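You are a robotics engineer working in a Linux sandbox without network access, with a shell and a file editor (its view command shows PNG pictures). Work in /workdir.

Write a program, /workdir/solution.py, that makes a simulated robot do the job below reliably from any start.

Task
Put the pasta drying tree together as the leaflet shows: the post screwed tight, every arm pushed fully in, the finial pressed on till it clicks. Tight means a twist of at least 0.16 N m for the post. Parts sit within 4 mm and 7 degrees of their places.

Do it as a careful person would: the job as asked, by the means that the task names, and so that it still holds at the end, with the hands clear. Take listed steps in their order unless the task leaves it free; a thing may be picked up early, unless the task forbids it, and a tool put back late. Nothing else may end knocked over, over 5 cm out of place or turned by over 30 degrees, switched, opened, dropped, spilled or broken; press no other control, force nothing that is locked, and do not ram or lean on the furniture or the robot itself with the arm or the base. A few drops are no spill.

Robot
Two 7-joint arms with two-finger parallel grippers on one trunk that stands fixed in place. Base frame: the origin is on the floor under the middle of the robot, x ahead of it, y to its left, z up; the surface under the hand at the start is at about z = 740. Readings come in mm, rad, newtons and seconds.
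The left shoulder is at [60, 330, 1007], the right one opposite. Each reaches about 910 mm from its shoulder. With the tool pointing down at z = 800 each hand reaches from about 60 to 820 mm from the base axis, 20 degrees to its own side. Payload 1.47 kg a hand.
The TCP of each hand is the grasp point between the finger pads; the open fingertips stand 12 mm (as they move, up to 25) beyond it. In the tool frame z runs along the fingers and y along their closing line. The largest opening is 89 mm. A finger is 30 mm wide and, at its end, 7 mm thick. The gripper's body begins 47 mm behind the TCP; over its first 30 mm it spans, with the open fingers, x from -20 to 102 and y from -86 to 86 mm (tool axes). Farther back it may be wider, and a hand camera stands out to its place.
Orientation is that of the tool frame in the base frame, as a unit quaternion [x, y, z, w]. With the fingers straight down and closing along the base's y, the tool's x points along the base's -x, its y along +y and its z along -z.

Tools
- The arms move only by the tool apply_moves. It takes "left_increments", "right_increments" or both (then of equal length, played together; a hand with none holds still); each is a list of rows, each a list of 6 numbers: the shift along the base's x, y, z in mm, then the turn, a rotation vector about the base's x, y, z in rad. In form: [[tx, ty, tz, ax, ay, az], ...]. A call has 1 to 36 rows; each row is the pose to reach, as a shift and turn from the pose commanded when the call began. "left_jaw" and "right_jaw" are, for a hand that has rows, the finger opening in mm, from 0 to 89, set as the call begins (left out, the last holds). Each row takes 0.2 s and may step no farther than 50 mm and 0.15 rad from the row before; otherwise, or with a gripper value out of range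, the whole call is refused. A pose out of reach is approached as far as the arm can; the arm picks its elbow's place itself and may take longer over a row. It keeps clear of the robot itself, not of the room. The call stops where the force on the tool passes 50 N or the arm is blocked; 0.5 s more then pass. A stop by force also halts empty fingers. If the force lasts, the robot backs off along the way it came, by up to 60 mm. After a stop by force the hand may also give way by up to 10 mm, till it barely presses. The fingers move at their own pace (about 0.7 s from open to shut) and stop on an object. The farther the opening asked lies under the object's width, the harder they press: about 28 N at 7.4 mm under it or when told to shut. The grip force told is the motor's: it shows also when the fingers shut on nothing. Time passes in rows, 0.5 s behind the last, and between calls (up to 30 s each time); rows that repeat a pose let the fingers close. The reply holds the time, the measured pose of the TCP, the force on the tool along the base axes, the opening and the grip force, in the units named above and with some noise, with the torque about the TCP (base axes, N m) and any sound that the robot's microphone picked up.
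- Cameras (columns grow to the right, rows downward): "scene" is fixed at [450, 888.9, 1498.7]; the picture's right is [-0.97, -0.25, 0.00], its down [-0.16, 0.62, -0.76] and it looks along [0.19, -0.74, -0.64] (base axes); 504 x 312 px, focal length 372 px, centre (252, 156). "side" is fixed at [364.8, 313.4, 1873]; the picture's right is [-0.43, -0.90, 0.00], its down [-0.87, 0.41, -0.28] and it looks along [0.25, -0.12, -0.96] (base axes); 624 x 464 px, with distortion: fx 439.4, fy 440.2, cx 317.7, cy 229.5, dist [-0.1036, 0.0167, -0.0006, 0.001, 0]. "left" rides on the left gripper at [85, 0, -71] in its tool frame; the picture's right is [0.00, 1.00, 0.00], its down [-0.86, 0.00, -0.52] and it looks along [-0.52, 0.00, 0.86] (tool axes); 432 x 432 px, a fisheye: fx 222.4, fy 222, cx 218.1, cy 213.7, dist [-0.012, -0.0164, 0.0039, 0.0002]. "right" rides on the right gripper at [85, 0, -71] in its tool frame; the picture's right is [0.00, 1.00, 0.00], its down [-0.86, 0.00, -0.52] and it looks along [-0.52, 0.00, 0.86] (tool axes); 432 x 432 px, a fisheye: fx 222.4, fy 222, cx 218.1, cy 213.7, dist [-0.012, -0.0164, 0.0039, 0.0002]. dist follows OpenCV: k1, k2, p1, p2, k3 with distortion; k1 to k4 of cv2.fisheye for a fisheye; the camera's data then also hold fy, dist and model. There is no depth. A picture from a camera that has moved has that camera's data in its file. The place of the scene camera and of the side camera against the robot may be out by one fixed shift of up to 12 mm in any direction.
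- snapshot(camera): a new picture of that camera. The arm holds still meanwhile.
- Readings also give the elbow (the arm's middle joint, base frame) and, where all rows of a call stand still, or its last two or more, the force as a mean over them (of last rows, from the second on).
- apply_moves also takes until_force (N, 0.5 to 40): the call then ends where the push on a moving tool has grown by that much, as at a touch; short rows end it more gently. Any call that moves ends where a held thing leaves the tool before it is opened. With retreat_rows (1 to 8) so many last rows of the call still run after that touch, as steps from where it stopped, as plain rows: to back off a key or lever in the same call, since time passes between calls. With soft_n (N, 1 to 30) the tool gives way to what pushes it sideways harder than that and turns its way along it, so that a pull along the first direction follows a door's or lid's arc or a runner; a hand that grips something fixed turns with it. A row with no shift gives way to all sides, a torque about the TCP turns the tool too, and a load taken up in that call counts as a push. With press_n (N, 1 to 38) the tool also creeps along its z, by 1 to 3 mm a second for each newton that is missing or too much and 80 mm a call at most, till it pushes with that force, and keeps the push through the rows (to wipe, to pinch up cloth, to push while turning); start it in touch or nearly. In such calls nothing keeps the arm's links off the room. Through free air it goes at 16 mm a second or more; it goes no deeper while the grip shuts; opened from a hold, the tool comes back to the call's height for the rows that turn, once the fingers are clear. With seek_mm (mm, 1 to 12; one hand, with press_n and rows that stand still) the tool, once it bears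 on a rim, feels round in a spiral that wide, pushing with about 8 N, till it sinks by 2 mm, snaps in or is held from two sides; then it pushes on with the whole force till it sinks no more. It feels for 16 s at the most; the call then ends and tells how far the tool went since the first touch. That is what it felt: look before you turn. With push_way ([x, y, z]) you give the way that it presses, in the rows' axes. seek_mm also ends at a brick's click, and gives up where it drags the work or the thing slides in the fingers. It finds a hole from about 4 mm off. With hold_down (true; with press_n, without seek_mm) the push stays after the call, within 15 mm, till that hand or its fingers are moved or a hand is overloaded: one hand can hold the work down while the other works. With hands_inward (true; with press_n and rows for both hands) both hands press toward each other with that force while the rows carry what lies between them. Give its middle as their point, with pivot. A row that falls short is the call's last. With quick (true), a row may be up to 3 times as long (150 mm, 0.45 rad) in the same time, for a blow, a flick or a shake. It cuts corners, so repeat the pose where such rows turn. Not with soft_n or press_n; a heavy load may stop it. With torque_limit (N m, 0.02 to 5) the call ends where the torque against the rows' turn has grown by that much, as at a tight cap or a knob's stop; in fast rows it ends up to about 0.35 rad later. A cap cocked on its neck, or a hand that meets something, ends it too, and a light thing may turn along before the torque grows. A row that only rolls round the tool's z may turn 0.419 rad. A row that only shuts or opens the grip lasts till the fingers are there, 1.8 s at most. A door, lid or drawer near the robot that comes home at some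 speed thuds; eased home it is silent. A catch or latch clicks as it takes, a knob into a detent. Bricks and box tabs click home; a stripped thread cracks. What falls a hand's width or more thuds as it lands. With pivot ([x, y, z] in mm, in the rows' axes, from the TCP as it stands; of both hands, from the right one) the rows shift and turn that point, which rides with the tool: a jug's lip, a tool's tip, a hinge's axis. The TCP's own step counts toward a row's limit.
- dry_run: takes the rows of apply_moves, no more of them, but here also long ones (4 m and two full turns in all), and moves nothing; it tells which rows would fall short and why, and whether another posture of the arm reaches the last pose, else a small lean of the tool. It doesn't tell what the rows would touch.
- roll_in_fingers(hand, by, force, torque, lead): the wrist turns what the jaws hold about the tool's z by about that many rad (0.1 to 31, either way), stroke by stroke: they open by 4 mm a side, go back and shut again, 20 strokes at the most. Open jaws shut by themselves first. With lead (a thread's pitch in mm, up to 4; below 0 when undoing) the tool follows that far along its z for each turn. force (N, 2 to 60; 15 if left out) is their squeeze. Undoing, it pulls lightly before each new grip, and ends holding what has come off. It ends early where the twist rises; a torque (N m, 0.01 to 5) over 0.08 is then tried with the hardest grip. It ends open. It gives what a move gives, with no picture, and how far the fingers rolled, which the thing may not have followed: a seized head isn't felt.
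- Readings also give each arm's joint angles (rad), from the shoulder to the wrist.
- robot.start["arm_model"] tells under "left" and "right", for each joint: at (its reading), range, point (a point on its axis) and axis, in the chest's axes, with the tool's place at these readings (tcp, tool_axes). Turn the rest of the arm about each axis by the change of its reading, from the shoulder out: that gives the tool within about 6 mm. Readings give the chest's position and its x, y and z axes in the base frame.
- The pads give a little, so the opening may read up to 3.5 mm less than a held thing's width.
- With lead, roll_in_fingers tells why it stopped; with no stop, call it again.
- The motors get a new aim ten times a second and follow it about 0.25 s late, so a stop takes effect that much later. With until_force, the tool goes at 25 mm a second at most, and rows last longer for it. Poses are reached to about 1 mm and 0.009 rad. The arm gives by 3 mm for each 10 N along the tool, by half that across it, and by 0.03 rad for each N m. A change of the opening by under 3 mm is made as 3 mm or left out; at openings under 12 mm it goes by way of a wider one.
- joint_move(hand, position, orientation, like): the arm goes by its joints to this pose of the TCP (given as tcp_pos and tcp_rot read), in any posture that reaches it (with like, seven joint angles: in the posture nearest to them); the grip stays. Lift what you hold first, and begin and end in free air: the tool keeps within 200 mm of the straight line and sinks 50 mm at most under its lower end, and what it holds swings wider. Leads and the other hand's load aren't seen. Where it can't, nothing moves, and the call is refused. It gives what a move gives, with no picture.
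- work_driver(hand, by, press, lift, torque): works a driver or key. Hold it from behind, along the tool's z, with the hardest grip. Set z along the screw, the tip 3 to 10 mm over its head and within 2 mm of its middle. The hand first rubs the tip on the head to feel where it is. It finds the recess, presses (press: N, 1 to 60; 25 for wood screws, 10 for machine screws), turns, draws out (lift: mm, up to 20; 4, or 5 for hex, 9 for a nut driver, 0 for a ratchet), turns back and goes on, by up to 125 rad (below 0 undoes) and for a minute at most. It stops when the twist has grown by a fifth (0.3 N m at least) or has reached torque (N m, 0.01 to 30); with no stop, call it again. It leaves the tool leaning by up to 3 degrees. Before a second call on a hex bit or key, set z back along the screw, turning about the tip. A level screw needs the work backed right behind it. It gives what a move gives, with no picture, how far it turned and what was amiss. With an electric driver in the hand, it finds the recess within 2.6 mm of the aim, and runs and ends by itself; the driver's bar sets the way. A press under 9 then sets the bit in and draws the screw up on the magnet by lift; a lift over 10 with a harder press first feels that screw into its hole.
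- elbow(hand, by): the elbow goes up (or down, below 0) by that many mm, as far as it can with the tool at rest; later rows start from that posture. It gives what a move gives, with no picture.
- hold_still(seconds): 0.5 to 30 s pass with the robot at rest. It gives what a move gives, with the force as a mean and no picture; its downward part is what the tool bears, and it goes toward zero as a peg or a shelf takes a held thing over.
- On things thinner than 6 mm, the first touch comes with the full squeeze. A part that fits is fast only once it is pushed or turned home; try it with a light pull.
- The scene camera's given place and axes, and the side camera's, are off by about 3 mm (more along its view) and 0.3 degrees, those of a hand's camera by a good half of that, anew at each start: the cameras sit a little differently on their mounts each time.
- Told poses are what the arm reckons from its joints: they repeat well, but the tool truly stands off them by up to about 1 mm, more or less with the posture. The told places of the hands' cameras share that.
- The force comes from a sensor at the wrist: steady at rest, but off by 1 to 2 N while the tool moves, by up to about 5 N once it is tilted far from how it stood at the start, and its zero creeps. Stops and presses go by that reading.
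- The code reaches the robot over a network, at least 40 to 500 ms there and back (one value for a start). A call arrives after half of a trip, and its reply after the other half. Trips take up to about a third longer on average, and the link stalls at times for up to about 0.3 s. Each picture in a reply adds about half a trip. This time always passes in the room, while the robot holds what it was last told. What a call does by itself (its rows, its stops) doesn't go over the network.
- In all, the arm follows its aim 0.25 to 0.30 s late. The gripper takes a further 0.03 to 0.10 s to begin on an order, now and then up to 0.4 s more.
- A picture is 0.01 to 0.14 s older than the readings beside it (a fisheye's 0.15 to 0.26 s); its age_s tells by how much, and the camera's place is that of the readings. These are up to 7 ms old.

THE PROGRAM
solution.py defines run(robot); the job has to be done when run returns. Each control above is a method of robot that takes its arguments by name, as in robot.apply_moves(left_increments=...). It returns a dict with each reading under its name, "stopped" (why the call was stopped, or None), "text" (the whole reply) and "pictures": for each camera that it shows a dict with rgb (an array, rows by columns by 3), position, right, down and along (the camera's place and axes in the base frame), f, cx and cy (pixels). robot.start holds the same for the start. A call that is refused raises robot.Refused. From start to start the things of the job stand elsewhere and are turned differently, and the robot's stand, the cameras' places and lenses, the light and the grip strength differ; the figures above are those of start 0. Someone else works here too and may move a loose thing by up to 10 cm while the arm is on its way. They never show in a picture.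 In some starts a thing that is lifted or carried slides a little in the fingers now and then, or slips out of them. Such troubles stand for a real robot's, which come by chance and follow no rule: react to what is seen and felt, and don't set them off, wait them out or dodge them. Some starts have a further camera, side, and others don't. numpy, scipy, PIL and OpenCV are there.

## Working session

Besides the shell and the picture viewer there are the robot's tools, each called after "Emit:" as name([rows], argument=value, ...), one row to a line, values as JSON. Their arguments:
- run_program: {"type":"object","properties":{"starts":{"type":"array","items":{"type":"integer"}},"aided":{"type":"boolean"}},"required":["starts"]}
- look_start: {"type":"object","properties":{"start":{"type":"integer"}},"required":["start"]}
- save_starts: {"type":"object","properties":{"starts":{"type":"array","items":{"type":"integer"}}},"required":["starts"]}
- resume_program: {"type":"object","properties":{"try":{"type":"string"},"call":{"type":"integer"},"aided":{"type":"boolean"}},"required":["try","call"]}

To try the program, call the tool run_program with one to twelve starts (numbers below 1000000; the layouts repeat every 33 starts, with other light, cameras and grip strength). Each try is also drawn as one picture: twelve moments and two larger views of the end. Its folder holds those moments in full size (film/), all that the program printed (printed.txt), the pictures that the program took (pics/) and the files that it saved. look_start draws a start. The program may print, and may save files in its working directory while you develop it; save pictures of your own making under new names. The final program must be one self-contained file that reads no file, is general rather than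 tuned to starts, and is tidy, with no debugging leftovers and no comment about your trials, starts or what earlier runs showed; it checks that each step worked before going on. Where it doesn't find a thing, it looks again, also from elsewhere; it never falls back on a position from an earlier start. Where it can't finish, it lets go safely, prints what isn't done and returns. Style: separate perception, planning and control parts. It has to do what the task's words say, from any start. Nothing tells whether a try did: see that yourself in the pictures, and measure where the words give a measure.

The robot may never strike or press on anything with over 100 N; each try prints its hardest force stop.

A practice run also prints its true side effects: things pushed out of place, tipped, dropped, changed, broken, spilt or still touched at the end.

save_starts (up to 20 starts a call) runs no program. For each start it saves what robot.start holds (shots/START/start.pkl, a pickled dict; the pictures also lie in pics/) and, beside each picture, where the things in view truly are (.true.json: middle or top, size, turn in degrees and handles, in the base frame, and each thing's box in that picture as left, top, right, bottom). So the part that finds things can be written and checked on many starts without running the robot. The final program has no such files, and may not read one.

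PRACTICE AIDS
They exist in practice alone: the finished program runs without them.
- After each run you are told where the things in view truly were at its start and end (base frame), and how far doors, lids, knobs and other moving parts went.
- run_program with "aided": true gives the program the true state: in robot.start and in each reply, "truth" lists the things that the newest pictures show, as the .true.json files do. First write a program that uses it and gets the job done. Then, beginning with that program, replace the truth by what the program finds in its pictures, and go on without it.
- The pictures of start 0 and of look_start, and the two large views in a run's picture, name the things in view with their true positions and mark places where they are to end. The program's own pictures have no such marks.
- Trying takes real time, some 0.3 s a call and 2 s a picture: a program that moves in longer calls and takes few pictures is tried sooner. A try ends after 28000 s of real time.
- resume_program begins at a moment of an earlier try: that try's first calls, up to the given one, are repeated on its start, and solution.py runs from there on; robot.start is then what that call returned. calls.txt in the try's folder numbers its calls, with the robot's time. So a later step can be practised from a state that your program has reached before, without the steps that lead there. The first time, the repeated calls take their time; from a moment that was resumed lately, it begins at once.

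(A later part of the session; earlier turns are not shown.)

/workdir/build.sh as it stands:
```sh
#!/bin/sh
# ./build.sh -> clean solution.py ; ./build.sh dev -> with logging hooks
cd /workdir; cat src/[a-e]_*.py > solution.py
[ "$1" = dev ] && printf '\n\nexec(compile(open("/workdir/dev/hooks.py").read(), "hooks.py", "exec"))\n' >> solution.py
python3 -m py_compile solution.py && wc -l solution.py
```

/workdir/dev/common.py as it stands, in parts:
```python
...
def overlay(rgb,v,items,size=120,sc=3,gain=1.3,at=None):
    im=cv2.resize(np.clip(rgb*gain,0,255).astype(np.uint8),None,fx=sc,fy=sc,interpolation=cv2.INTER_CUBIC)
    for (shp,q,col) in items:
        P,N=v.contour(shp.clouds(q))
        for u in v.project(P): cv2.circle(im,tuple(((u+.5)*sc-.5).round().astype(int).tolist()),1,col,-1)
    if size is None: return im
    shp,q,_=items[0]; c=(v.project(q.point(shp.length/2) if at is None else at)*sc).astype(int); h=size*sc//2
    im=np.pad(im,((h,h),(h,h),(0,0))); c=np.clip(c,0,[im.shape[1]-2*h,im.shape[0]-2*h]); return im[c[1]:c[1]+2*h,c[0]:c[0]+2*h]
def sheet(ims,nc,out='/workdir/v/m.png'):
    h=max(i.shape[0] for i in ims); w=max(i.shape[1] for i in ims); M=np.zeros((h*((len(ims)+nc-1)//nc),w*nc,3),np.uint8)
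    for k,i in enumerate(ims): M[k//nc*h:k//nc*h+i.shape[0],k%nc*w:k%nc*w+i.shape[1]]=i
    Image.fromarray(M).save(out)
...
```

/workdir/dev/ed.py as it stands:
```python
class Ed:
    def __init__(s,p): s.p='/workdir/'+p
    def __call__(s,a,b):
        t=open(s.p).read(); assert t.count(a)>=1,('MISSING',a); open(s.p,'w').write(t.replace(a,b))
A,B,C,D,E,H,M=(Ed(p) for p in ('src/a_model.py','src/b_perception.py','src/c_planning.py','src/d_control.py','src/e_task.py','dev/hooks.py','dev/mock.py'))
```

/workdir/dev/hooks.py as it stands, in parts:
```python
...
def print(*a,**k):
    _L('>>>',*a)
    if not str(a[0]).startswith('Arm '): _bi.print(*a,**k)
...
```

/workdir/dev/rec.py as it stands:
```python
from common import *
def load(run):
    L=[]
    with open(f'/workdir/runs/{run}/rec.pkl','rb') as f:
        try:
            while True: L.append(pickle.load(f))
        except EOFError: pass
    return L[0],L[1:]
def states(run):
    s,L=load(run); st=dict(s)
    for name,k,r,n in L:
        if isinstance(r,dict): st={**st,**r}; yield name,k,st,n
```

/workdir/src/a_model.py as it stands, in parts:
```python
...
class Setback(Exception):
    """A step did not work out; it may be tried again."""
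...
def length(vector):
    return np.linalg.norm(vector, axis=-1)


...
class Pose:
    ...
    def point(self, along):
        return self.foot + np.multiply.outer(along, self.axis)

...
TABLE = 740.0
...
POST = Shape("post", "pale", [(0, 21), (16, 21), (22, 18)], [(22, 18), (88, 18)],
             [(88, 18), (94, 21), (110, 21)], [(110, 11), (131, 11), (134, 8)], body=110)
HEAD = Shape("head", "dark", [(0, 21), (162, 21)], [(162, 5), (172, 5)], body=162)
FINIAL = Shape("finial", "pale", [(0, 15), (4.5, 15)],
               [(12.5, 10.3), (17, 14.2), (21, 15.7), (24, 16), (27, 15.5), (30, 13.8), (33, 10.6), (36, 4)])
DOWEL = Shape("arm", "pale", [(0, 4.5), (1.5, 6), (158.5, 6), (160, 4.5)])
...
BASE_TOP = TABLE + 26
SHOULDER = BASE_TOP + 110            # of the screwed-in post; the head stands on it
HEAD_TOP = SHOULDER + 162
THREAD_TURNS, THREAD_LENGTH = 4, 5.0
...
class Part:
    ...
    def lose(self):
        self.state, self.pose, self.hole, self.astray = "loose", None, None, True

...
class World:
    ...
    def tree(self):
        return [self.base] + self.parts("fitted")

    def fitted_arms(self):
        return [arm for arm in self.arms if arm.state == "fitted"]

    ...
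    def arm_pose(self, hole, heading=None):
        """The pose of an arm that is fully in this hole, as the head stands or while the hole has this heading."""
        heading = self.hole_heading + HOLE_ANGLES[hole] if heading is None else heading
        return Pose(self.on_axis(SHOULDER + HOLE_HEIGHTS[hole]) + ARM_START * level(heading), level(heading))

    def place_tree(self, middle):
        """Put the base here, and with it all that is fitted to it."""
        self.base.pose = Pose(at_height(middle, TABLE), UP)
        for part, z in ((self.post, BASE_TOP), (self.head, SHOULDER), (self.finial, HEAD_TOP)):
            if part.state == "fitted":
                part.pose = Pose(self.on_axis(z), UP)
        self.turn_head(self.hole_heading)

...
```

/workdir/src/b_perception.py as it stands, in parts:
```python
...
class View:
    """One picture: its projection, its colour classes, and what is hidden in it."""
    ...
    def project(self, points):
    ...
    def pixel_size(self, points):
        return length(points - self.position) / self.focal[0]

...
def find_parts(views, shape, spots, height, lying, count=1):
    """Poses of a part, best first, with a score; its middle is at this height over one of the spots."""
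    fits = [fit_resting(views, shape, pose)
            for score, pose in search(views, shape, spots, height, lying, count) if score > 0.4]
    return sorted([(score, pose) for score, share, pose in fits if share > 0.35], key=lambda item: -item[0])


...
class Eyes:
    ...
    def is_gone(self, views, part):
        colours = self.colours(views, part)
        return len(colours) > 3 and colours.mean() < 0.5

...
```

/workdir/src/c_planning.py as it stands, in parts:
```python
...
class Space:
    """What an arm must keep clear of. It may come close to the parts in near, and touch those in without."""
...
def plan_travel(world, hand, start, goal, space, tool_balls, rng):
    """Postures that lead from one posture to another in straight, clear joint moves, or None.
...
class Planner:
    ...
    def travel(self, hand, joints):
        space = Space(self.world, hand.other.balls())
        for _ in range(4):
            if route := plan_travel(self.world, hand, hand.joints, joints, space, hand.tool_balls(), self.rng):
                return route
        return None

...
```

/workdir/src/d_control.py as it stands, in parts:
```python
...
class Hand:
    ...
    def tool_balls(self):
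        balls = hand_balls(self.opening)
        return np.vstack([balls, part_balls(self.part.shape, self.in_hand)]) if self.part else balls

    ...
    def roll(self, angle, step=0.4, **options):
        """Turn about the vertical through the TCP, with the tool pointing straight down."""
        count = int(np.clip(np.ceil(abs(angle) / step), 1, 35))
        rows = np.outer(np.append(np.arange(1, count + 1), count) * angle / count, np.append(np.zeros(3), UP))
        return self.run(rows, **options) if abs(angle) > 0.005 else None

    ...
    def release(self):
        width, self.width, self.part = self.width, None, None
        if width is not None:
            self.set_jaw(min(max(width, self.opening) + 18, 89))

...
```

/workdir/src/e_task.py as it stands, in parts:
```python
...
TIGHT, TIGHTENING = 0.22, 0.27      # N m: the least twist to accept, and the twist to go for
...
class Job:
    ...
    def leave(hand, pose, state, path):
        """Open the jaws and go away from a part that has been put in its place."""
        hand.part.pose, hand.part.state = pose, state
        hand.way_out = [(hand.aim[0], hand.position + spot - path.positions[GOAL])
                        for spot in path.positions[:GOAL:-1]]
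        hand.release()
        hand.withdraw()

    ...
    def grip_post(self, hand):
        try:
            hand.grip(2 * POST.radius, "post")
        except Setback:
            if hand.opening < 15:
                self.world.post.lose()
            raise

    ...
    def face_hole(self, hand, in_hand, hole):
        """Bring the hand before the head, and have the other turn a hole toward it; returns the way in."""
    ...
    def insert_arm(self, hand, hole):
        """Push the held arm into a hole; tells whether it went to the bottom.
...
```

```bash
cd /workdir/dev && cat > /tmp/e1.py <<'E'
from ed import *
# --- slips carry where they happened
A('''def unit(vector):''','''class Slip(Setback):
    """A part has left the fingers, its foot being at this place."""

    def __init__(self, part, place):
        super().__init__(f"the {part.shape.name} slipped out of the fingers")
        self.part, self.place = part, place


def unit(vector):''')
D('''            raise Setback(f"the {part.shape.name} slipped out of the fingers")''','''            raise Slip(part, self.held_pose.foot)''')
A('''    HEAD: [(TABLE + 86, False), (TABLE + 21, True)],
    POST: [(TABLE + 21, True), (TABLE + 67, False)],''','''    HEAD: [(TABLE + 86, False), (TABLE + 21, True), (BASE_TOP + 21, True)],
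    POST: [(TABLE + 21, True), (TABLE + 67, False), (BASE_TOP + 21, True)],''')
A('''        self.hole_heading = None    # of the lowest hole in the fitted head
''','''        self.hole_heading = None    # of the lowest hole in the fitted head
        self.mirages = []           # (shape, middle) of finds that a close look has not borne out
''')
A('''    def turn_head(self, hole_heading):''','''    def catch(self, part, place):
        """A part that slips out right over its pin is taken to be on it, until a look or a touch tells otherwise."""
        due = [other for other in (self.post, self.head, self.finial) if other.state != "fitted"][:1]
        if part in due and self.base.pose is not None and length((place - self.base.pose.foot)[:2]) < 8:
            part.state = "fitted"
            self.place_tree(self.base.pose.foot)

    def turn_head(self, hole_heading):''')
E('''                print(f"Setback: {setback}.")
''','''                print(f"Setback: {setback}.")
                if isinstance(setback, Slip):
                    self.world.catch(setback.part, setback.place)
''')
E('''        self.to_turn = 0.0          # what the post still has to be turned, at the most''','''        self.to_turn = WHOLE_THREAD     # what the post still has to be turned, at the most''')
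E('''        self.proud = []             # fitted''','''        self.proud = []                 # fitted''')
E('''TIGHT, TIGHTENING = 0.22, 0.27      # N m: the least twist to accept, and the twist to go for
''','''TIGHT, TIGHTENING = 0.22, 0.34      # N m: the least twist to accept, and the twist to go for
WHOLE_THREAD = 2 * np.pi * (THREAD_TURNS + 0.3)
''')
E('''        self.to_turn = 2 * np.pi * (THREAD_TURNS + 0.3)
''','''        self.to_turn = WHOLE_THREAD
''')
E('''self.to_turn = 2 * np.pi * THREAD_TURNS''','''self.to_turn = WHOLE_THREAD''')
E('''        for _ in range(9):
            slack, start = hand.torque[2], hand.rotation
            self.grip_post(hand)
            hand.roll(-0.8, step=0.04, torque_limit=TIGHTENING)
            twist = abs(hand.torque[2] - slack)
            hand.release()
            if twist >= TIGHT:''','''        for _ in range(9):
            start = hand.rotation
            twist = self.twist_post(hand)
            if twist >= TIGHT:''')
E('''    # ---- the head and the arms ---''','''    def twist_post(self, hand):
        """Turn the post until it resists, then on in small steps; returns the twist that it bears."""
        slack, twist = hand.torque[2], 0.0
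        self.grip_post(hand)
        for _ in range(14 if hand.roll(-0.8, step=0.04, torque_limit=TIGHT) else 0):
            hand.roll(-0.012)
            twist = hand.torque[2] - slack
            if twist >= TIGHTENING:
                break
        hand.release()
        return twist

    # ---- the head and the arms ---''')
E('''        arm, path = hand.part, self.face_hole(hand, hand.in_hand, holes[0])
        home = self.insert_arm(hand, holes[0])
        arm.hole = holes[0]
        self.proud.append(arm)
        self.leave(hand, world.arm_pose(arm.hole), "fitted", path)
        world.turn_head(world.hole_heading)
''','''        arm, path = hand.part, self.face_hole(hand, hand.in_hand, holes[0])
        try:
            home = self.insert_arm(hand, holes[0])
        except Slip as slip:
            if length((slip.place - world.base.pose.foot)[:2]) < HEAD.radius - 5:
                self.note_in_hole(arm, holes[0])
            raise
        self.note_in_hole(arm, holes[0])
        self.leave(hand, arm.pose, "fitted", path)
''')
E('''    def miss(self, arm):''','''    def note_in_hole(self, arm, hole):
        """An arm is in a hole, and counts as standing out until it is seen not to."""
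        arm.state, arm.hole = "fitted", hole
        self.world.turn_head(self.world.hole_heading)
        self.proud.append(arm)

    def miss(self, arm):''')
B('''            if part.doubted or (score < 0.45 and self.is_gone(views, part)):
                part.pose, part.doubted = None, False
''','''            if part.doubted and part.astray:
                world.mirages.append((part.shape, part.middle))
            if part.doubted or (score < 0.45 and self.is_gone(views, part)):
                part.pose, part.doubted = None, False
        head = world.head
        if head in world.tree() and not world.fitted_arms() and self.is_gone(views, head):
            head.lose()
            world.turn_head(None)
''')
B('''                found = [(score - 0.05 * rank, pose) for rank, way in enumerate(ways if astray else ways[:1])
                         for score, pose in find_parts(bare, shape, spots, *way, len(lost)) if score > 1.15]
                for _, pose in sorted(found, key=lambda item: -item[0]):
                    if lost and self.is_vacant(shape, pose):''','''                found = [(score - 0.05 * rank - 0.3 * self.times_misled(shape, pose), pose)
                         for rank, way in enumerate(ways if astray else ways[:1])
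                         for score, pose in find_parts(bare, shape, spots, *way, len(lost) + astray)]
                for score, pose in sorted(found, key=lambda item: -item[0]):
                    if lost and score > 1.12 and self.is_vacant(shape, pose):''')
B('''    def is_vacant(self, shape, pose):''','''    def times_misled(self, shape, pose):
        return sum(seen is shape and length(middle - pose.point(shape.length / 2)) < 40
                   for seen, middle in self.world.mirages)

    def is_vacant(self, shape, pose):''')
B('''        if abs(middle[2] - height) < 2.5 and lying != pose.upright and (pose.upright or abs(pose.axis[2]) < 0.04):
''','''        off, slope = abs(middle[2] - height), abs(pose.axis[2])
        if lying != pose.upright and (off < 2.5 and slope < 0.04 if lying else off < 7):
''')
C('''    def travel(self, hand, joints):
        space = Space(self.world, hand.other.balls())
        for _ in range(4):
            if route := plan_travel(self.world, hand, hand.joints, joints, space, hand.tool_balls(), self.rng):
                return route
        return None
''','''    def travel(self, hand, joints):
        """Postures that lead to this one, by way of the lookout if need be; or None."""
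        space, balls = Space(self.world, hand.other.balls()), hand.tool_balls()
        for stops in ([joints], [joints], [hand.lookout, joints], [joints], [hand.lookout, joints]):
            legs = [plan_travel(self.world, hand, start, goal, space, balls, self.rng)
                    for start, goal in zip([hand.joints] + stops, stops)]
            if all(legs):
                return sum(legs, [])
        return None
''')
M("m.tq[h]=-0.3 if m.screw>=8*np.pi and m.braced and a<-0.01 else 0","m.tq[h]=0.4 if m.screw>=8*np.pi and m.braced and a<-0.005 else 0")
E
python3 /tmp/e1.py 2>&1 || (cp /tmp/e1.py . && python3 e1.py; rm e1.py); cd .. && ./build.sh && head -30 dev/common.py | cut -c1-200
```

```text
Traceback (most recent call last):
  File "/tmp/e1.py", line 1, in <module>
    from ed import *
ModuleNotFoundError: No module named 'ed'
2461 solution.py
import os,sys,json,pickle,glob,time
import numpy as np
from PIL import Image
np.set_printoptions(precision=2,suppress=True,linewidth=200)
import types
S=types.ModuleType('S'); sys.modules['S']=S
for f in sorted(glob.glob('/workdir/src/[a-e]_*.py')): exec(compile(open(f).read(),f,'exec'),S.__dict__)
globals().update({k:v for k,v in S.__dict__.items() if not k.startswith('__')})
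def start(s): return pickle.load(open(f'/workdir/shots/{s}/start.pkl','rb'))
def things(s):
    T={}
    for f in sorted(glob.glob(f'/workdir/shots/{s}/pics/*.true.json')):
        for t in json.load(open(f))['things']: T[(t['name'],tuple(t['centre']))]=t
    return list(T.values())
def tool(d,h): return Rotation.from_quat(d[h+'_tcp_rot']).as_matrix(),np.array(d[h+'_tcp_pos'],float)
def pic(f):
    f=f.replace('.png',''); p=json.load(open(f+'.json')); p['rgb']=np.array(Image.open(f+'.png').convert('RGB')); return p
NAMES={'round tree base':BASE,'post':POST,'drilled head':HEAD,'ball finial':FINIAL,'dowel arm':DOWEL}
def tpose(t):
    sh=NAMES[t['name']]; c=np.array(t['centre'],float)
    if t['tilt']<10 and sh is not DOWEL: return Pose(at_height(c,t['foot_top_z'][0]),UP)
    a=level(np.radians(t['yaw'])); return Pose(c-a*sh.length/2,a)
def overlay(rgb,v,items,size=120,sc=3,gain=1.3,at=None):
    im=cv2.resize(np.clip(rgb*gain,0,255).astype(np.uint8),None,fx=sc,fy=sc,interpolation=cv2.INTER_CUBIC)
    for (shp,q,col) in items:
        P,N=v.contour(shp.clouds(q))
        for u in v.project(P): cv2.circle(im,tuple(((u+.5)*sc-.5).round().astype(int).tolist()),1,col,-1)
    if size is None: return im
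    shp,q,_=items[0]; c=(v.project(q.point(shp.length/2) if at is None else at)*sc).astype(int); h=size*sc//2
    im=np.pad(im,((h,h),(h,h),(0,0))); c=np.clip(c,0,[im.shape[1]-2*h,im.shape[0]-2*h]); return im[c[1]:c[1]+2*h,c[0]:c[0]+2*h]
```

```bash
cd /workdir/dev && python3 - <<'E'
from ed import *
B('''        if head in world.tree() and not world.fitted_arms() and self.is_gone(views, head):
''','''        if head.astray and head in world.tree() and not world.fitted_arms() and self.is_gone(views, head):
''')
B("if lost and score > 1.12 and","if lost and score > 1.15 and")
E
cd .. && ./build.sh dev && cd dev && (OMP_NUM_THREADS=1 python3 mock.py 14 17 drop=2 > /tmp/m1.txt 2>&1 & OMP_NUM_THREADS=1 python3 mock.py 13 21 3 > /tmp/m2.txt 2>&1; wait); cat /tmp/m1.txt /tmp/m2.txt | cut -c1-300
```

```text
2464 solution.py
14 FAIL sim 2861s calls 2100 pics 37 cpu 38s grips 1 {} ['Setback: the post does not get tight.', 'Not done: the post is not screwed tight; the head is not on the post; only 0 of 8 arms are in; the arms have not been looked over; the finial is not on the head; the finial has not clicked.']
17 FAIL sim 2734s calls 2019 pics 34 cpu 31s grips 1 {} ['Setback: the post does not get tight.', 'Not done: the post is not screwed tight; the head is not on the post; only 0 of 8 arms are in; the arms have not been looked over; the finial is not on the head; the finial has not clicked.']
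13 FAIL sim 2880s calls 2112 pics 39 cpu 47s grips 2 {} ['Setback: the post does not get tight.', 'Not done: the post is not screwed tight; the head is not on the post; only 0 of 8 arms are in; the arms have not been looked over; the finial is not on the head; the finial has not clicked.']
21 FAIL sim 2866s calls 2107 pics 38 cpu 40s grips 2 {} ['Setback: the post does not get tight.', 'Not done: the post is not screwed tight; the head is not on the post; only 0 of 8 arms are in; the arms have not been looked over; the finial is not on the head; the finial has not clicked.']
3 FAIL sim 2779s calls 2037 pics 39 cpu 33s grips 2 {} ['Setback: the post does not get tight.', 'Not done: the post is not screwed tight; the head is not on the post; only 0 of 8 arms are in; the arms have not been looked over; the finial is not on the head; the finial has not clicked.']
```

```bash
cd /workdir/dev && python3 - <<'E'
from ed import *
M("m.tq[h]=0.4 if m.screw>=8*np.pi and m.braced and a<-0.005 else 0","m.tq[h]=m.tq[h] if abs(a)<0.003 else 0.4 if m.screw>=8*np.pi-1e-3 and m.braced and a<0 else 0")
E
(OMP_NUM_THREADS=1 python3 mock.py 14 17 drop=2 > /tmp/m1.txt 2>&1 & OMP_NUM_THREADS=1 python3 mock.py 13 21 3 > /tmp/m2.txt 2>&1; wait); cat /tmp/m1.txt /tmp/m2.txt | cut -c1-300
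```

```text
14 FAIL sim 183s calls 95 pics 31 cpu 145s grips 2 {'held head hits head': (88, None)} ['Setback: the head slipped out of the fingers.', 'Setback: the head is out of reach.', 'Not done: the head is not on the post; only 0 of 8 arms are in; the arms have not been looked over; the finial is not on the
17 OK sim 570s calls 334 pics 57 cpu 33s grips 12 {'held head hits head': (80, None)} ['Setback: the head slipped out of the fingers.']
13 OK sim 585s calls 345 pics 57 cpu 33s grips 12 {} []
21 OK sim 638s calls 369 pics 60 cpu 38s grips 12 {} []
3 OK sim 595s calls 355 pics 60 cpu 37s grips 12 {} []
```

```bash
cd /workdir/dev && python3 - <<'E'
from ed import *
H('''        if _SC[n] in _SP.get(n,{}).get('carries',[]):
''','''        if _SC[n] in _SP.get(n,{}).get('pin',[]): _SK['pin']=s.world
        if _SC[n] in _SP.get(n,{}).get('carries',[]):
''')
H('''        if s.part and control!='snapshot' and 'left' in _SK:
''','''        if s.part and control!='snapshot' and 'pin' in _SK and _SK['pin'].base.pose is not None:
            f=s.held_pose.foot; d=length((f-_SK['pin'].base.pose.foot)[:2]); sh=s.part.shape
            if (d<12 if sh is DOWEL else d<1.5 and f[2]<{POST:BASE_TOP,HEAD:SHOULDER,FINIAL:HEAD_TOP}[sh]+60): _SK['left']=1
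        if s.part and control!='snapshot' and 'left' in _SK:
''')
E
echo '{"post":{"pin":[1]},"head":{"pin":[1]},"finial":{"pin":[1]},"arm":{"pin":[2]}}' > stress.json; cd .. && ./build.sh dev
```

```text
2464 solution.py
```

Emit:
run_program(starts=[13,17,22], aided=true)

```text
start 13: the program ran to its end; ended at 660 s after 403 calls; force stops 0; side effects: none; picture: runs/027_start13/film.png
truly, at the start (base frame, mm): round tree base middle [779.0, -64.0, 759.0], turned -158.0 degrees; drilled head middle [480.0, -172.0, 826.0], turned -162.0 degrees; dowel arm middle [510.0, 263.0, 760.0], turned -123.0 degrees; dowel arm middle [551.0, -283.0, 760.0], turned -100.0 degrees; dowel arm middle [547.0, 239.0, 760.0], turned -123.0 degrees; dowel arm middle [594.0, -290.0, 760.0], turned -100.0 degrees; dowel arm middle [584.0, 215.0, 760.0], turned -123.0 degrees; dowel arm middle [637.0, -298.0, 760.0], turned -100.0 degrees; dowel arm middle [621.0, 191.0, 760.0], turned -123.0 degrees; dowel arm middle [681.0, -305.0, 760.0], turned -100.0 degrees; post middle [591.0, -22.0, 761.0], turned 72.0 degrees; ball finial middle [467.0, -293.0, 758.0], turned 92.0 degrees; dowel rest middle [565.0, 227.0, 750.0], turned -123.0 degrees; dowel rest middle [616.0, -294.0, 750.0], turned -100.0 degrees
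truly, at the end (base frame, mm): round tree base middle [513.0, -39.0, 759.0], turned -154.0 degrees; drilled head middle [513.0, -39.0, 962.0], turned -133.0 degrees; dowel arm middle [565.0, -88.0, 942.0], turned 136.0 degrees; dowel arm middle [518.0, -110.0, 1022.0], turned -86.0 degrees; dowel arm middle [441.0, -42.0, 926.0], turned 2.0 degrees; dowel arm middle [584.0, -36.0, 990.0], turned 3.0 degrees; dowel arm middle [563.0, 14.0, 909.0], turned -133.0 degrees; dowel arm middle [460.0, 9.0, 1006.0], turned 138.0 degrees; dowel arm middle [511.0, 32.0, 958.0], turned -89.0 degrees; dowel arm middle [465.0, -91.0, 974.0], turned -133.0 degrees; post middle [513.0, -39.0, 833.0], turned 178.0 degrees; ball finial middle [513.0, -39.0, 1056.0], turned 132.0 degrees
The post is tight, at 0.52 N m.
(test drop)
Setback: the head slipped out of the fingers.
(test drop)
(test drop)
Setback: the finial slipped out of the fingers.
The finial has clicked.
The tree is put together.

start 17: the program ran to its end; ended at 786 s after 413 calls; force stops 0; side effects: none; picture: runs/027_start17/film.png
truly, at the start (base frame, mm): round tree base middle [467.0, -75.0, 759.0], turned -144.0 degrees; drilled head middle [748.0, 10.0, 826.0], turned -177.0 degrees; dowel arm middle [470.0, 174.0, 760.0], turned -82.0 degrees; dowel arm middle [420.0, -369.0, 760.0], turned -65.0 degrees; dowel arm middle [513.0, 180.0, 760.0], turned -82.0 degrees; dowel arm middle [460.0, -351.0, 760.0], turned -65.0 degrees; dowel arm middle [557.0, 186.0, 760.0], turned -82.0 degrees; dowel arm middle [500.0, -332.0, 760.0], turned -65.0 degrees; dowel arm middle [601.0, 193.0, 760.0], turned -82.0 degrees; dowel arm middle [540.0, -314.0, 760.0], turned -65.0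 degrees; post middle [393.0, 144.0, 761.0], turned 115.0 degrees; ball finial middle [683.0, -72.0, 758.0], turned 164.0 degrees; dowel rest middle [535.0, 183.0, 750.0], turned -82.0 degrees; dowel rest middle [480.0, -341.0, 750.0], turned -65.0 degrees; leaflet middle [757.0, 308.0, 873.0], turned -89.0 degrees
truly, at the end (base frame, mm): round tree base middle [467.0, -73.0, 759.0], turned -113.0 degrees; drilled head middle [467.0, -73.0, 962.0], turned 32.0 degrees; dowel arm middle [503.0, -135.0, 1006.0], turned 120.0 degrees; dowel arm middle [451.0, -143.0, 958.0], turned -103.0 degrees; dowel arm middle [398.0, -56.0, 990.0], turned -14.0 degrees; dowel arm middle [430.0, -12.0, 941.0], turned 121.0 degrees; dowel arm middle [529.0, -37.0, 974.0], turned -149.0 degrees; dowel arm middle [537.0, -89.0, 926.0], turned -12.0 degrees; dowel arm middle [484.0, -4.0, 1022.0], turned -103.0 degrees; dowel arm middle [406.0, -112.0, 909.0], turned -148.0 degrees; post middle [467.0, -73.0, 833.0], turned 91.0 degrees; ball finial middle [467.0, -73.0, 1056.0], turned -172.0 degrees; dowel rest middle [480.0, -341.0, 750.0], turned -65.0 degrees
(test drop)
The post is tight, at 0.47 N m.
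(test drop)
Setback: the head slipped out of the fingers.
(test drop)
(test drop)
Setback: the finial slipped out of the fingers.
The finial has clicked.
The tree is put together.

start 22: the program ran to its end; ended at 1579 s after 1038 calls; force stops 0; side effects: pt knob is still touched; picture: runs/027_start22/film.png
truly, at the start (base frame, mm): round tree base middle [531.0, 64.0, 759.0], turned 102.0 degrees; drilled head middle [826.0, -108.0, 826.0], turned 2.0 degrees; dowel arm middle [522.0, 463.0, 760.0], turned -94.0 degrees; dowel arm middle [487.0, -203.0, 760.0], turned -109.0 degrees; dowel arm middle [565.0, 459.0, 760.0], turned -94.0 degrees; dowel arm middle [529.0, -217.0, 760.0], turned -109.0 degrees; dowel arm middle [609.0, 456.0, 760.0], turned -94.0 degrees; dowel arm middle [570.0, -231.0, 760.0], turned -109.0 degrees; dowel arm middle [653.0, 453.0, 760.0], turned -94.0 degrees; dowel arm middle [612.0, -246.0, 760.0], turned -109.0 degrees; post middle [413.0, 377.0, 761.0], turned -140.0 degrees; ball finial middle [366.0, -4.0, 758.0], turned 18.0 degrees; dowel rest middle [549.0, -224.0, 750.0], turned -109.0 degrees
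truly, at the end (base frame, mm): round tree base middle [514.0, 50.0, 759.0], turned 9.0 degrees; drilled head middle [514.0, 50.0, 962.0], turned -128.0 degrees; dowel arm middle [559.0, 108.0, 909.0], turned 53.0 degrees; dowel arm middle [525.0, -20.0, 1022.0], turned -81.0 degrees; dowel arm middle [443.0, 41.0, 926.0], turned 8.0 degrees; dowel arm middle [457.0, 93.0, 1006.0], turned 143.0 degrees; dowel arm middle [570.0, 5.0, 941.0], turned 141.0 degrees; dowel arm middle [585.0, 60.0, 990.0], turned 8.0 degrees; dowel arm middle [505.0, 121.0, 958.0], turned 97.0 degrees; dowel arm middle [470.0, -6.0, 974.0], turned -128.0 degrees; post middle [514.0, 50.0, 833.0], turned -30.0 degrees; ball finial middle [364.0, 292.0, 1125.0], turned 107.0 degrees; dowel rest middle [549.0, -224.0, 750.0], turned -109.0 degrees
(test drop)
The post is tight, at 0.36 N m.
(test drop)
Setback: the head slipped out of the fingers.
(test drop)
(test drop)
Setback: the finial slipped out of the fingers.
Setback: the finial is not on its peg.
Setback: the finial is not where it was.
Setback: the finial is not where it was.
Setback: the left hand has no way to a free place for the finial.
Setback: the finial does not go onto its peg.
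Setback: the left hand has no way to a free place for the finial.
Setback: the finial does not go onto its peg.
Setback: the left hand has no way to a free place for the finial.
Setback: the finial does not go onto its peg.
While clearing up: the left hand has no way to a free place for the finial.
While clearing up: the left hand has no way to a free place for the finial.
Not done: the finial is not on the head; the finial has not clicked.
```

```bash
cd /workdir && n=$(grep -n "test drop finial" runs/027_start22/log.txt | head -1 | cut -d: -f1) && sed -n "$((n-14)),$((n+190))p" runs/027_start22/log.txt | grep -v "^\[[0-9 ]*\]   [LR] \(1 \|2 \)" | grep -v snap | cut -c1-150
```

```text
[378 589]   L J [ 266.2   69.2 1206.6] F [-0.3 -0.1  0.1] Tz -0.02 w 0.0   Jerr 0.03
[379 592]   L J [346.4 -23.9 843.6] F [-0.2 -0.4  0.2] Tz -0.01 w 0.0   Jerr 0.05
[382 594]     fit finial share 0.90 moved [1.6 2.  0. ] turn 0.0 at [366.1  -3.7 740. ] ERR [0.1 0.3 0. ]
[384 598]   L 15 [362.   -7.8 781.7] F [-0.4 -0.3 -0.1] Tz -0.01 w 56.1 until_=4  
[387 602]   L 4 [346.5 -23.6 843.6] F [-0.2 -0.2 -0.3] Tz -0.01 w 31.5  
[388 604]   L J [ 149.3 -127.2  879.6] F [-0.2 -0.2 -0.4] Tz 0.0 w 31.5   Jerr 0.01
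[389 606]   L J [ 451.    88.  1178.6] F [ 0.3 -0.1 -0.2] Tz 0.03 w 31.5   Jerr 0.03
[390 607]   L J [ 510.1   49.4 1117.9] F [-0.1 -0.1  0. ] Tz -0.02 w 31.5   Jerr 0.03
[390 607] !!! test drop finial
[392 609] >>> Setback: the finial slipped out of the fingers.
[392 609] == take_stock
[394 614]   L J [ 353.7  291.3 1144.9] F [-0.1 -0.4  0.2] Tz 0.02 w 50.1   Jerr 0.01
[396 614]     armpattern 53 was 54 [0.1 0.2 0.4 0.2 0.4 0.2 0.2 0.3]
[396 614] == press_finial
[397 616]   L J [ 514.9   50.3 1117.7] F [-0.2 -0.2  0.3] Tz -0.01 w 50.1   Jerr 0.08
[399 617]     fit base share 1.00 moved [-0.7 -0.6  0. ] turn 0.0 at [514.5  49.9 740. ] ERR [ 0.5 -0.1  0. ]
[399 617]     fit head share 0.78 moved [0.  0.5 0. ] turn 0.0 at [514.6  50.4 876. ] ERR [0.6 0.4 0. ]
[402 624]   L 21 [ 514.5   50.2 1093.8] F [-0.2 -0.5  0. ] Tz -0.01 w 0.0 until_=3  
[402 624]     proud None
[402 624] >>> Setback: the finial is not on its peg.
[402 624] == take_stock
[403 626]   L 3 [ 514.3   50.5 1118.1] F [-0.1 -0.1 -0.2] Tz -0.01 w 0.0  
[404 628]   L J [ 353.2  290.2 1144.4] F [-0.2 -0.3  0. ] Tz 0.01 w 0.0   Jerr 0.01
[406 628]     find finial 758 | 1.02 [674.6 290.1] ERR [-1.4 -1.9  2. ] | 0.88 [677.1 300.2] ERR [1.1 8.2 2. ]
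[406 628]     find finial 756 | 1.21 [669.8 290.7] ERR [-6.2 -1.3  0. ] | 0.87 [682.6 298.8] ERR [6.6 6.8 0. ]
[406 628]     find finial 784 | 0.83 [661.8 298.6] ERR [-14.2   6.6  28. ] | 0.73 [664.8 290.4] ERR [-11.2  -1.6  28. ]
[406 628]     find finial 782 | 1.25 [659.4 293.9] ERR [-16.6   1.9  26. ] | 1.22 [657.5 292.5] ERR [-18.5   0.5  26. ]
[406 628]     armpattern 54 was 53 [0.1 0.2 0.4 0.2 0.3 0.2 0.3 0.3]
[406 628] == inspect
[407 631]   L J [ 515.9  515.8 1226.4] F [-0.1 -0.2 -0.1] Tz 0.02 w 0.0   Jerr 0.01
[408 632]   L J [597.3 258.7 825.7] F [-0.2 -1.6  1. ] Tz 0.07 w 0.0   Jerr 0.01
[410 634]   L J [653.7 312.8 894. ] F [ 0.2 -0.7 -0.2] Tz 0.05 w 0.0   Jerr 0.01
[411 635]   L J [671.1 331.7 825.7] F [ 0.  -0.1  0.2] Tz 0.0 w 0.0   Jerr 0.05
[412 635]     fit finial share 0.25 moved [ 5.8 -2.5  0. ] turn 0.6 at [688.9 276.1 756. ] ERR [-0.3 -3.7  0. ]
[412 635]     fit finial share 0.25 moved [2.1 1.3 0. ] turn 0.1 at [658.5 304.2 756. ] ERR [-4.1  0.1  0. ]
[412 635]     find finial 756
[412 635]     triangulated finial [669.8 290.7 756. ] [-73.9  67.3   0. ] ERR [-6.2 -1.3  0. ]
[412 635] == fit_finial
[412 635] GRASP left finial [669.8 290.7 756. ] tilt 45 drop 11 sense -1 cost 1.4
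[413 638]   L J [620.8 347.3 882.2] F [-0.2 -0.4  0.1] Tz 0.03 w 0.0   Jerr 0.04
[414 639]   L J [638.9 319.2 842.9] F [-0.2 -0.3  0.7] Tz 0.04 w 0.0   Jerr 0.03
[417 641]     fit finial share 0.22 moved [ 7.2 -3.1  0. ] turn 0.0 at [690.3 275.5 756. ] ERR [ 1.  -4.4  0. ]
[417 641]     fit finial share 0.23 moved [2.5 0.8 0. ] turn 0.2 at [658.9 303.6 756. ] ERR [-3.7 -0.4  0. ]
[417 641]     find finial 756
[417 641] >>> Setback: the finial is not where it was.
[417 641] == take_stock
[419 646]   L J [ 353.5  291.1 1145. ] F [-0.3 -0.2  0.2] Tz 0.0 w 57.6   Jerr 0.01
[421 646]     find finial 758 | 0.90 [677.4 298.2] ERR [1.4 6.2 2. ] | 0.76 [678.4 289.6] ERR [ 2.4 -2.4  2. ]
[421 646]     find finial 756 | 1.19 [672.4 289.9] ERR [-3.6 -2.1  0. ] | 0.97 [684.4 297.7] ERR [8.4 5.7 0. ]
[421 646]     find finial 784 | 0.85 [662.7 297.1] ERR [-13.3   5.1  28. ] | 0.76 [665.5 290.3] ERR [-10.5  -1.7  28. ]
[421 646]     find finial 782 | 1.27 [663.3 289. ] ERR [-12.7  -3.   26. ] | 0.92 [670.  297.3] ERR [-6.   5.3 26. ]
[422 646]     find finial 758 | 1.27 [673.2 292.4] ERR [-2.8  0.4  2. ] | 1.09 [677.5 279.1] ERR [  1.5 -12.9   2. ]
[422 646]     find finial 756 | 1.56 [678.1 285.9] ERR [ 2.1 -6.1  0. ] | 1.32 [676.8 289.7] ERR [ 0.8 -2.3  0. ]
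[422 646]     find finial 784 | 1.41 [655.6 319.7] ERR [-20.4  27.7  28. ]
[422 646]     find finial 782 | 1.58 [660.2 311.9] ERR [-15.8  19.9  26. ] | 1.50 [662.2 309. ] ERR [-13.8  17.   26. ]
[422 646]     armpattern 54 was 54 [0.1 0.2 0.4 0.2 0.3 0.3 0.3 0.3]
[422 646] == inspect
[423 651]   L J [646.1 409.7 825.1] F [-0.3 -0.3  0.7] Tz 0.0 w 57.6   Jerr 0.02
[425 652]   L J [653.6 356.6 896.2] F [ 0.1 -0.2  0.4] Tz -0.01 w 57.6   Jerr 0.0
[426 653]   L J [655.8 301.2 825.5] F [ 0.1 -0.4  0.1] Tz -0.02 w 57.6   Jerr 0.05
[427 653]     fit finial share 0.00 moved [ 6.9 -5.   0. ] turn 0.0 at [662.5 314.7 766. ] ERR [-13.5  22.7  28. ]
[427 653]     find finial 784 | 0.90 [672.9 307.1] ERR [-3.1 15.1 28. ]
[427 653]     triangulated finial [655.6 319.7 784. ] [  0.   0. 100.] ERR [-20.4  27.7  28. ]
[427 653] == fit_finial
[427 653] GRASP left finial [655.6 319.7 784. ] tilt 0 drop 11 sense 0 cost 0.4
[428 654]   L J [649.7 310.9 899.7] F [-0.1  0.1  0. ] Tz -0.01 w 57.6   Jerr 0.02
[429 655]   L J [655.6 320.  853.3] F [-0.1 -0.2  0. ] Tz -0.01 w 57.6   Jerr 0.03
[431 656]     fit finial share 0.00 moved [0. 0. 0.] turn 0.0 at [655.6 319.7 766. ] ERR [-20.4  27.7  28. ]
[431 656]     find finial 784 | 1.01 [669.4 285.9] ERR [-6.6 -6.1 28. ]
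[431 656] >>> Setback: the finial is not where it was.
[431 656] == take_stock
[433 661]   L J [ 353.4  290.5 1145.4] F [ 0.2 -0.2  0.2] Tz 0.01 w 57.6   Jerr 0.01
[435 661]     find finial 758 | 0.94 [677.2 289.1] ERR [ 1.2 -2.9  2. ] | 0.76 [679.8 290.2] ERR [ 3.8 -1.8  2. ]
[435 661]     find finial 756 | 1.16 [675.2 288.8] ERR [-0.8 -3.2  0. ] | 0.97 [680.4 299. ] ERR [4.4 7.  0. ]
[435 661]     find finial 784 | 0.89 [662.4 297.4] ERR [-13.6   5.4  28. ] | 0.78 [665.8 289.4] ERR [-10.2  -2.6  28. ]
[435 661]     find finial 782 | 1.17 [663.7 288.4] ERR [-12.3  -3.6  26. ] | 1.05 [667.4 296.5] ERR [-8.6  4.5 26. ]
[436 661]     find finial 758 | 1.16 [673.1 292. ] ERR [-2.9 -0.   2. ]
[436 661]     find finial 756 | 1.51 [678.3 286.1] ERR [ 2.3 -5.9  0. ] | 1.30 [676.3 291.2] ERR [ 0.3 -0.8  0. ]
[436 661]     find finial 784 | 1.30 [655.4 318.4] ERR [-20.6  26.4  28. ]
[436 661]     find finial 782 | 1.55 [660.4 311.9] ERR [-15.6  19.9  26. ] | 1.51 [662.3 309.2] ERR [-13.7  17.2  26. ]
[436 661]     armpattern 54 was 54 [0.1 0.2 0.4 0.2 0.3 0.2 0.3 0.3]
[436 661] == inspect
[437 665]   L J [692.1 264.  825.5] F [-0.5 -0.1  0.2] Tz 0.01 w 57.6   Jerr 0.03
[439 666]   L J [667.3 267.7 894.5] F [-0.2 -0.3 -0.1] Tz 0.0 w 57.6   Jerr 0.03
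[440 668]   L J [592.1 307.7 825.3] F [-0.3 -0.1 -0.1] Tz 0.0 w 57.6   Jerr 0.07
[441 668]     fit finial share 0.67 moved [0.2 4.9 0. ] turn 8.8 at [685.6 307.5 756. ] ERR [0.1 0.3 0. ]
[441 668]     fit finial share 0.32 moved [-7.5 -2.8  0. ] turn 1.0 at [663.7 266.8 756. ] ERR [-5.  -8.8  0. ]
[441 668]     find finial 756 | 1.51 [676.3 292.4] ERR [0.3 0.4 0. ]
[441 668]     fit finial share 0.69 moved [0.4 0.2 0.2] turn 1.3 at [687.  307.4 756.2] ERR [0.5 0.8 0.5]
[441 668]     fit finial share 0.69 moved [-1.3  1.2 -6.8] turn 2.4 at [687.5 307.1 756.2] ERR [0.7 0.8 0.6]
[441 668]     fit finial share 0.71 moved [ -4.    2.5 -12.9] turn 0.8 at [686.9 307.3 757.1] ERR [0.4 0.6 0.9]
[441 668]     fit finial share 0.71 moved [ -6.1   4.  -19.8] turn 0.6 at [687.  307.6 757.2] ERR [0.6 0.9 1.1]
[441 668]     fit finial share 0.69 moved [ -8.1   5.4 -26.3] turn 0.7 at [687.1 307.7 757.7] ERR [0.7 1.  1.5]
[441 668]     fit finial share 0.71 moved [-10.3   6.2 -33.2] turn 0.7 at [687.  307.4 757.8] ERR [0.6 0.7 1.6]
[441 668]     triangulated finial [676.4 292.6 756. ] [-58.3 -81.2   0. ] ERR [0.4 0.6 0. ]
[441 668] == fit_finial
[441 668] == shift
[441 668] GRASP left finial [676.4 292.6 756. ] tilt 45 drop 11 sense -1 cost 3.9
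[442 676]   L J [629.8 295.7 842.7] F [-0.3 -0.1  0.1] Tz -0.01 w 57.6   Jerr 0.03
[444 678]   L 3 [640.  294.1 822.5] F [-0.3 -0.1  0.2] Tz 0.0 w 85.5  
[445 678]     fit finial share 0.66 moved [0.8 0.1 0. ] turn 1.4 at [687.7 307.4 756. ] ERR [0.8 1.  0. ]
[445 678]     fit finial share 0.25 moved [1.6 2.5 0. ] turn 5.2 at [667.5 280.5 756. ] ERR [0.6 4.  0. ]
[445 678]     find finial 756
[447 684]   L 16 [665.7 290.2 772.5] F [ 0.1 -0.5  1.2] Tz 0.01 w 85.5 until_=4  
[450 688]   L 4 [629.1 296.2 841.6] F [-0.1 -0.1  0.1] Tz -0.01 w 32.7  
[450 688] >>> Setback: the left hand has no way to a free place for the finial.
[450 688] == take_stock
[452 688]     armpattern 53 was 54 [0.1 0.1 0.3 0.  0.2 0.  0.  0.3]
[452 688] == fit_finial
[453 691]   L J [ 711.3  374.7 1112.3] F [-0.4 -0.1  0. ] Tz -0.02 w 32.7   Jerr 0.03
[453 691] REFUSED joint_move it found no way there; nothing moved {'hand': array('left', dtype='<U4'), 'position': array([ 501.6,   63.4, 1104.4]), 'l
[453 691] REFUSED joint_move it found no way there; nothing moved {'hand': array('left', dtype='<U4'), 'position': array([ 639.5,  219.1, 1105.6]), 'l
[454 693]   L J [ 683.1  300.9 1110. ] F [-0.3 -0.2  0. ] Tz 0.03 w 32.7   Jerr 0.07
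[455 694]   L J [ 639.1  219.2 1105.7] F [-0.2 -0.2  0.2] Tz 0.03 w 32.7   Jerr 0.02
[456 696]   L J [ 500.5   62.8 1104. ] F [-0.1 -0.4  0.6] Tz 0.03 w 32.7   Jerr 0.04
[459 698]   L 4 [ 534.1   31.7 1095.3] F [-0.4 -0.1  0.4] Tz 0.03 w 32.7  
[460 698]     fit finial share 0.00 moved [ 0.   0.  -0.1] turn 0.0 at [ 547.2   18.7 1066.9] ERR [0.2 2.7 1.9]
[460 698]     fit finial share 0.29 moved [0.  0.1 2.7] turn 0.0 at [ 547.2   18.7 1063.6] ERR [ 0.2  2.7 -1.4]
[460 698]     fit finial share 0.00 moved [-0.  -0.  -5.2] turn 0.0 at [ 547.1   18.6 1049.7] ERR [  0.1   2.6 -15.3]
[460 698]     fit finial share 0.00 moved [0.  0.  0.3] turn 0.0 at [ 547.1   18.6 1049.2] ERR [  0.1   2.7 -15.8]
[460 698]     fit finial share 0.34 moved [-0.6  0.5 -3.1] turn 0.3 at [ 546.5   19.2 1063.8] ERR [-0.4  3.2 -1.2]
[460 698]     fit head share 0.94 moved [-0.2 -0.2  0. ] turn 0.0 at [514.3  50.2 876. ] ERR [0.3 0.2 0. ]
[461 701]   L 4 [ 501.3   63.4 1095.7] F [-0.2 -0.2  0.4] Tz 0.02 w 32.7  
[462 703]   L 26 [ 501.4   63.2 1082.1] F [-0.5 -0.4  1.2] Tz 0.07 w 32.7 until_=4 STOP stopped in row 7 (left hand): the force on the tool changed by
[462 703]     short 15.8 finial
[465 708]   L 24 [ 501.7   63.3 1082. ] F [-0.2  0.1  1.2] Tz 0.01 w 32.7 until_=4 STOP stopped in row 12 (left hand): the force on the tool changed b
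[465 708]     short 9.8 finial
[468 712]   L 24 [ 500.6   64.  1081.9] F [-0.3 -0.1  0.8] Tz 0.06 w 32.7 until_=4 STOP stopped in row 11 (left hand): the force on the tool changed b
[468 712]     short 9.6 finial
[471 717]   L 24 [ 501.5   61.8 1082.3] F [-0.3 -0.4  1.4] Tz 0.06 w 32.7 until_=4 STOP stopped in row 11 (left hand): the force on the tool changed b
[471 717]     short 10.1 finial
[474 721]   L 24 [ 501.4   64.2 1081.8] F [-0.4  0.   1.1] Tz 0.06 w 32.7 until_=4 STOP stopped in row 12 (left hand): the force on the tool changed b
[474 721]     short 9.6 finial
[477 726]   L 24 [ 501.1   62.5 1082.1] F [-0.7 -0.1  1. ] Tz 0.06 w 32.7 until_=4 STOP stopped in row 11 (left hand): the force on the tool changed b
[477 726]     short 9.9 finial
[480 730]   L 24 [ 501.9   63.3 1081.9] F [-0.5 -0.1  1.4] Tz 0.07 w 32.7 until_=4 STOP stopped in row 11 (left hand): the force on the tool changed b
[480 730]     short 9.7 finial
[483 735]   L 24 [ 500.4   63.8 1082. ] F [-0.6 -0.2  1. ] Tz 0.08 w 32.7 until_=4 STOP stopped in row 11 (left hand): the force on the tool changed b
[483 735]     short 9.9 finial
[486 739]   L 24 [ 501.4   62.2 1082.2] F [-0.3  0.   1.1] Tz 0.04 w 32.7 until_=4 STOP stopped in row 10 (left hand): the force on the tool changed b
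[486 739]     short 9.9 finial
```

```bash
cd /workdir/dev && cat > t_fin.py <<'E'
from rec import *
import cv2
out=[]
for name,k,st,n in states('027_start22'):
    if name=='snapshot' and n in (405,406,409,412,417,438,441,445,460):
        P=st['pictures'][k['camera']]; out.append((n,k['camera'],P,{a:st[a] for a in st if a.startswith(('left_','right_'))},st.get('truth')))
pickle.dump(out,open('/workdir/exp/fin22.pkl','wb'))
ims=[]
for n,c,P,st,T in out:
    v=View(P); t=[x for x in T or [] if 'finial' in x['name']]; print(n,c,t)
    if c!='left': continue
    ctr=np.array(t[0]['centre'],float) if t else np.array([676,292,756.])
    sc=int(np.clip(round(5*v.pixel_size(ctr)),2,10))
    ims.append(overlay(P['rgb'],v,[],None,sc)); u=(v.project(ctr)*sc).astype(int); im=np.pad(ims[-1],((150,150),(150,150),(0,0))); ims[-1]=im[u[1]:u[1]+300,u[0]:u[0]+300]
sheet(ims,4)
E
python3 t_fin.py | cut -c1-220; tail -8 common.py | cut -c1-200
```

```text
405 left [{'name': 'ball finial', 'centre': [676.0, 292.0, 756.0], 'size': [32.0, 32.0, 36.0], 'yaw': 148.0, 'tilt': 87, 'foot_top_z': [733.0, 779.0]}]
406 right [{'name': 'ball finial', 'centre': [676.0, 292.0, 756.0], 'size': [32.0, 32.0, 36.0], 'yaw': 148.0, 'tilt': 87, 'foot_top_z': [733.0, 779.0]}]
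409 left [{'name': 'ball finial', 'centre': [676.0, 292.0, 756.0], 'size': [32.0, 32.0, 36.0], 'yaw': 148.0, 'tilt': 87, 'foot_top_z': [733.0, 779.0]}]
412 left [{'name': 'ball finial', 'centre': [676.0, 292.0, 756.0], 'size': [32.0, 32.0, 36.0], 'yaw': 148.0, 'tilt': 87, 'foot_top_z': [733.0, 779.0]}]
417 left [{'name': 'ball finial', 'centre': [676.0, 292.0, 756.0], 'size': [32.0, 32.0, 36.0], 'yaw': 148.0, 'tilt': 87, 'foot_top_z': [733.0, 779.0]}]
438 left [{'name': 'ball finial', 'centre': [676.0, 292.0, 756.0], 'size': [32.0, 32.0, 36.0], 'yaw': 148.0, 'tilt': 87, 'foot_top_z': [733.0, 779.0]}]
441 left [{'name': 'ball finial', 'centre': [676.0, 292.0, 756.0], 'size': [32.0, 32.0, 36.0], 'yaw': 148.0, 'tilt': 87, 'foot_top_z': [733.0, 779.0]}]
445 left [{'name': 'ball finial', 'centre': [676.0, 292.0, 756.0], 'size': [32.0, 32.0, 36.0], 'yaw': 148.0, 'tilt': 87, 'foot_top_z': [733.0, 779.0]}]
460 left [{'name': 'ball finial', 'centre': [547.0, 16.0, 1083.0], 'size': [32.0, 32.0, 36.0], 'yaw': -109.0, 'tilt': 19, 'foot_top_z': [1060.0, 1105.0]}]
    im=np.pad(im,((h,h),(h,h),(0,0))); c=np.clip(c,0,[im.shape[1]-2*h,im.shape[0]-2*h]); return im[c[1]:c[1]+2*h,c[0]:c[0]+2*h]
def sheet(ims,nc,out='/workdir/v/m.png'):
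    h=max(i.shape[0] for i in ims); w=max(i.shape[1] for i in ims); M=np.zeros((h*((len(ims)+nc-1)//nc),w*nc,3),np.uint8)
    for k,i in enumerate(ims): M[k//nc*h:k//nc*h+i.shape[0],k%nc*w:k%nc*w+i.shape[1]]=i
    Image.fromarray(M).save(out)
def handview(d,h,P=None):
    P=P or d['pictures'][h]; R,p=tool(d,h); e,sh=find_mount_error([(P,R,p,88.7)])
    v=View(P,R@e); v.hide_balls(place_balls(np.vstack([finger_balls(88.7),BODY_BALLS]),R,p)); return v
```

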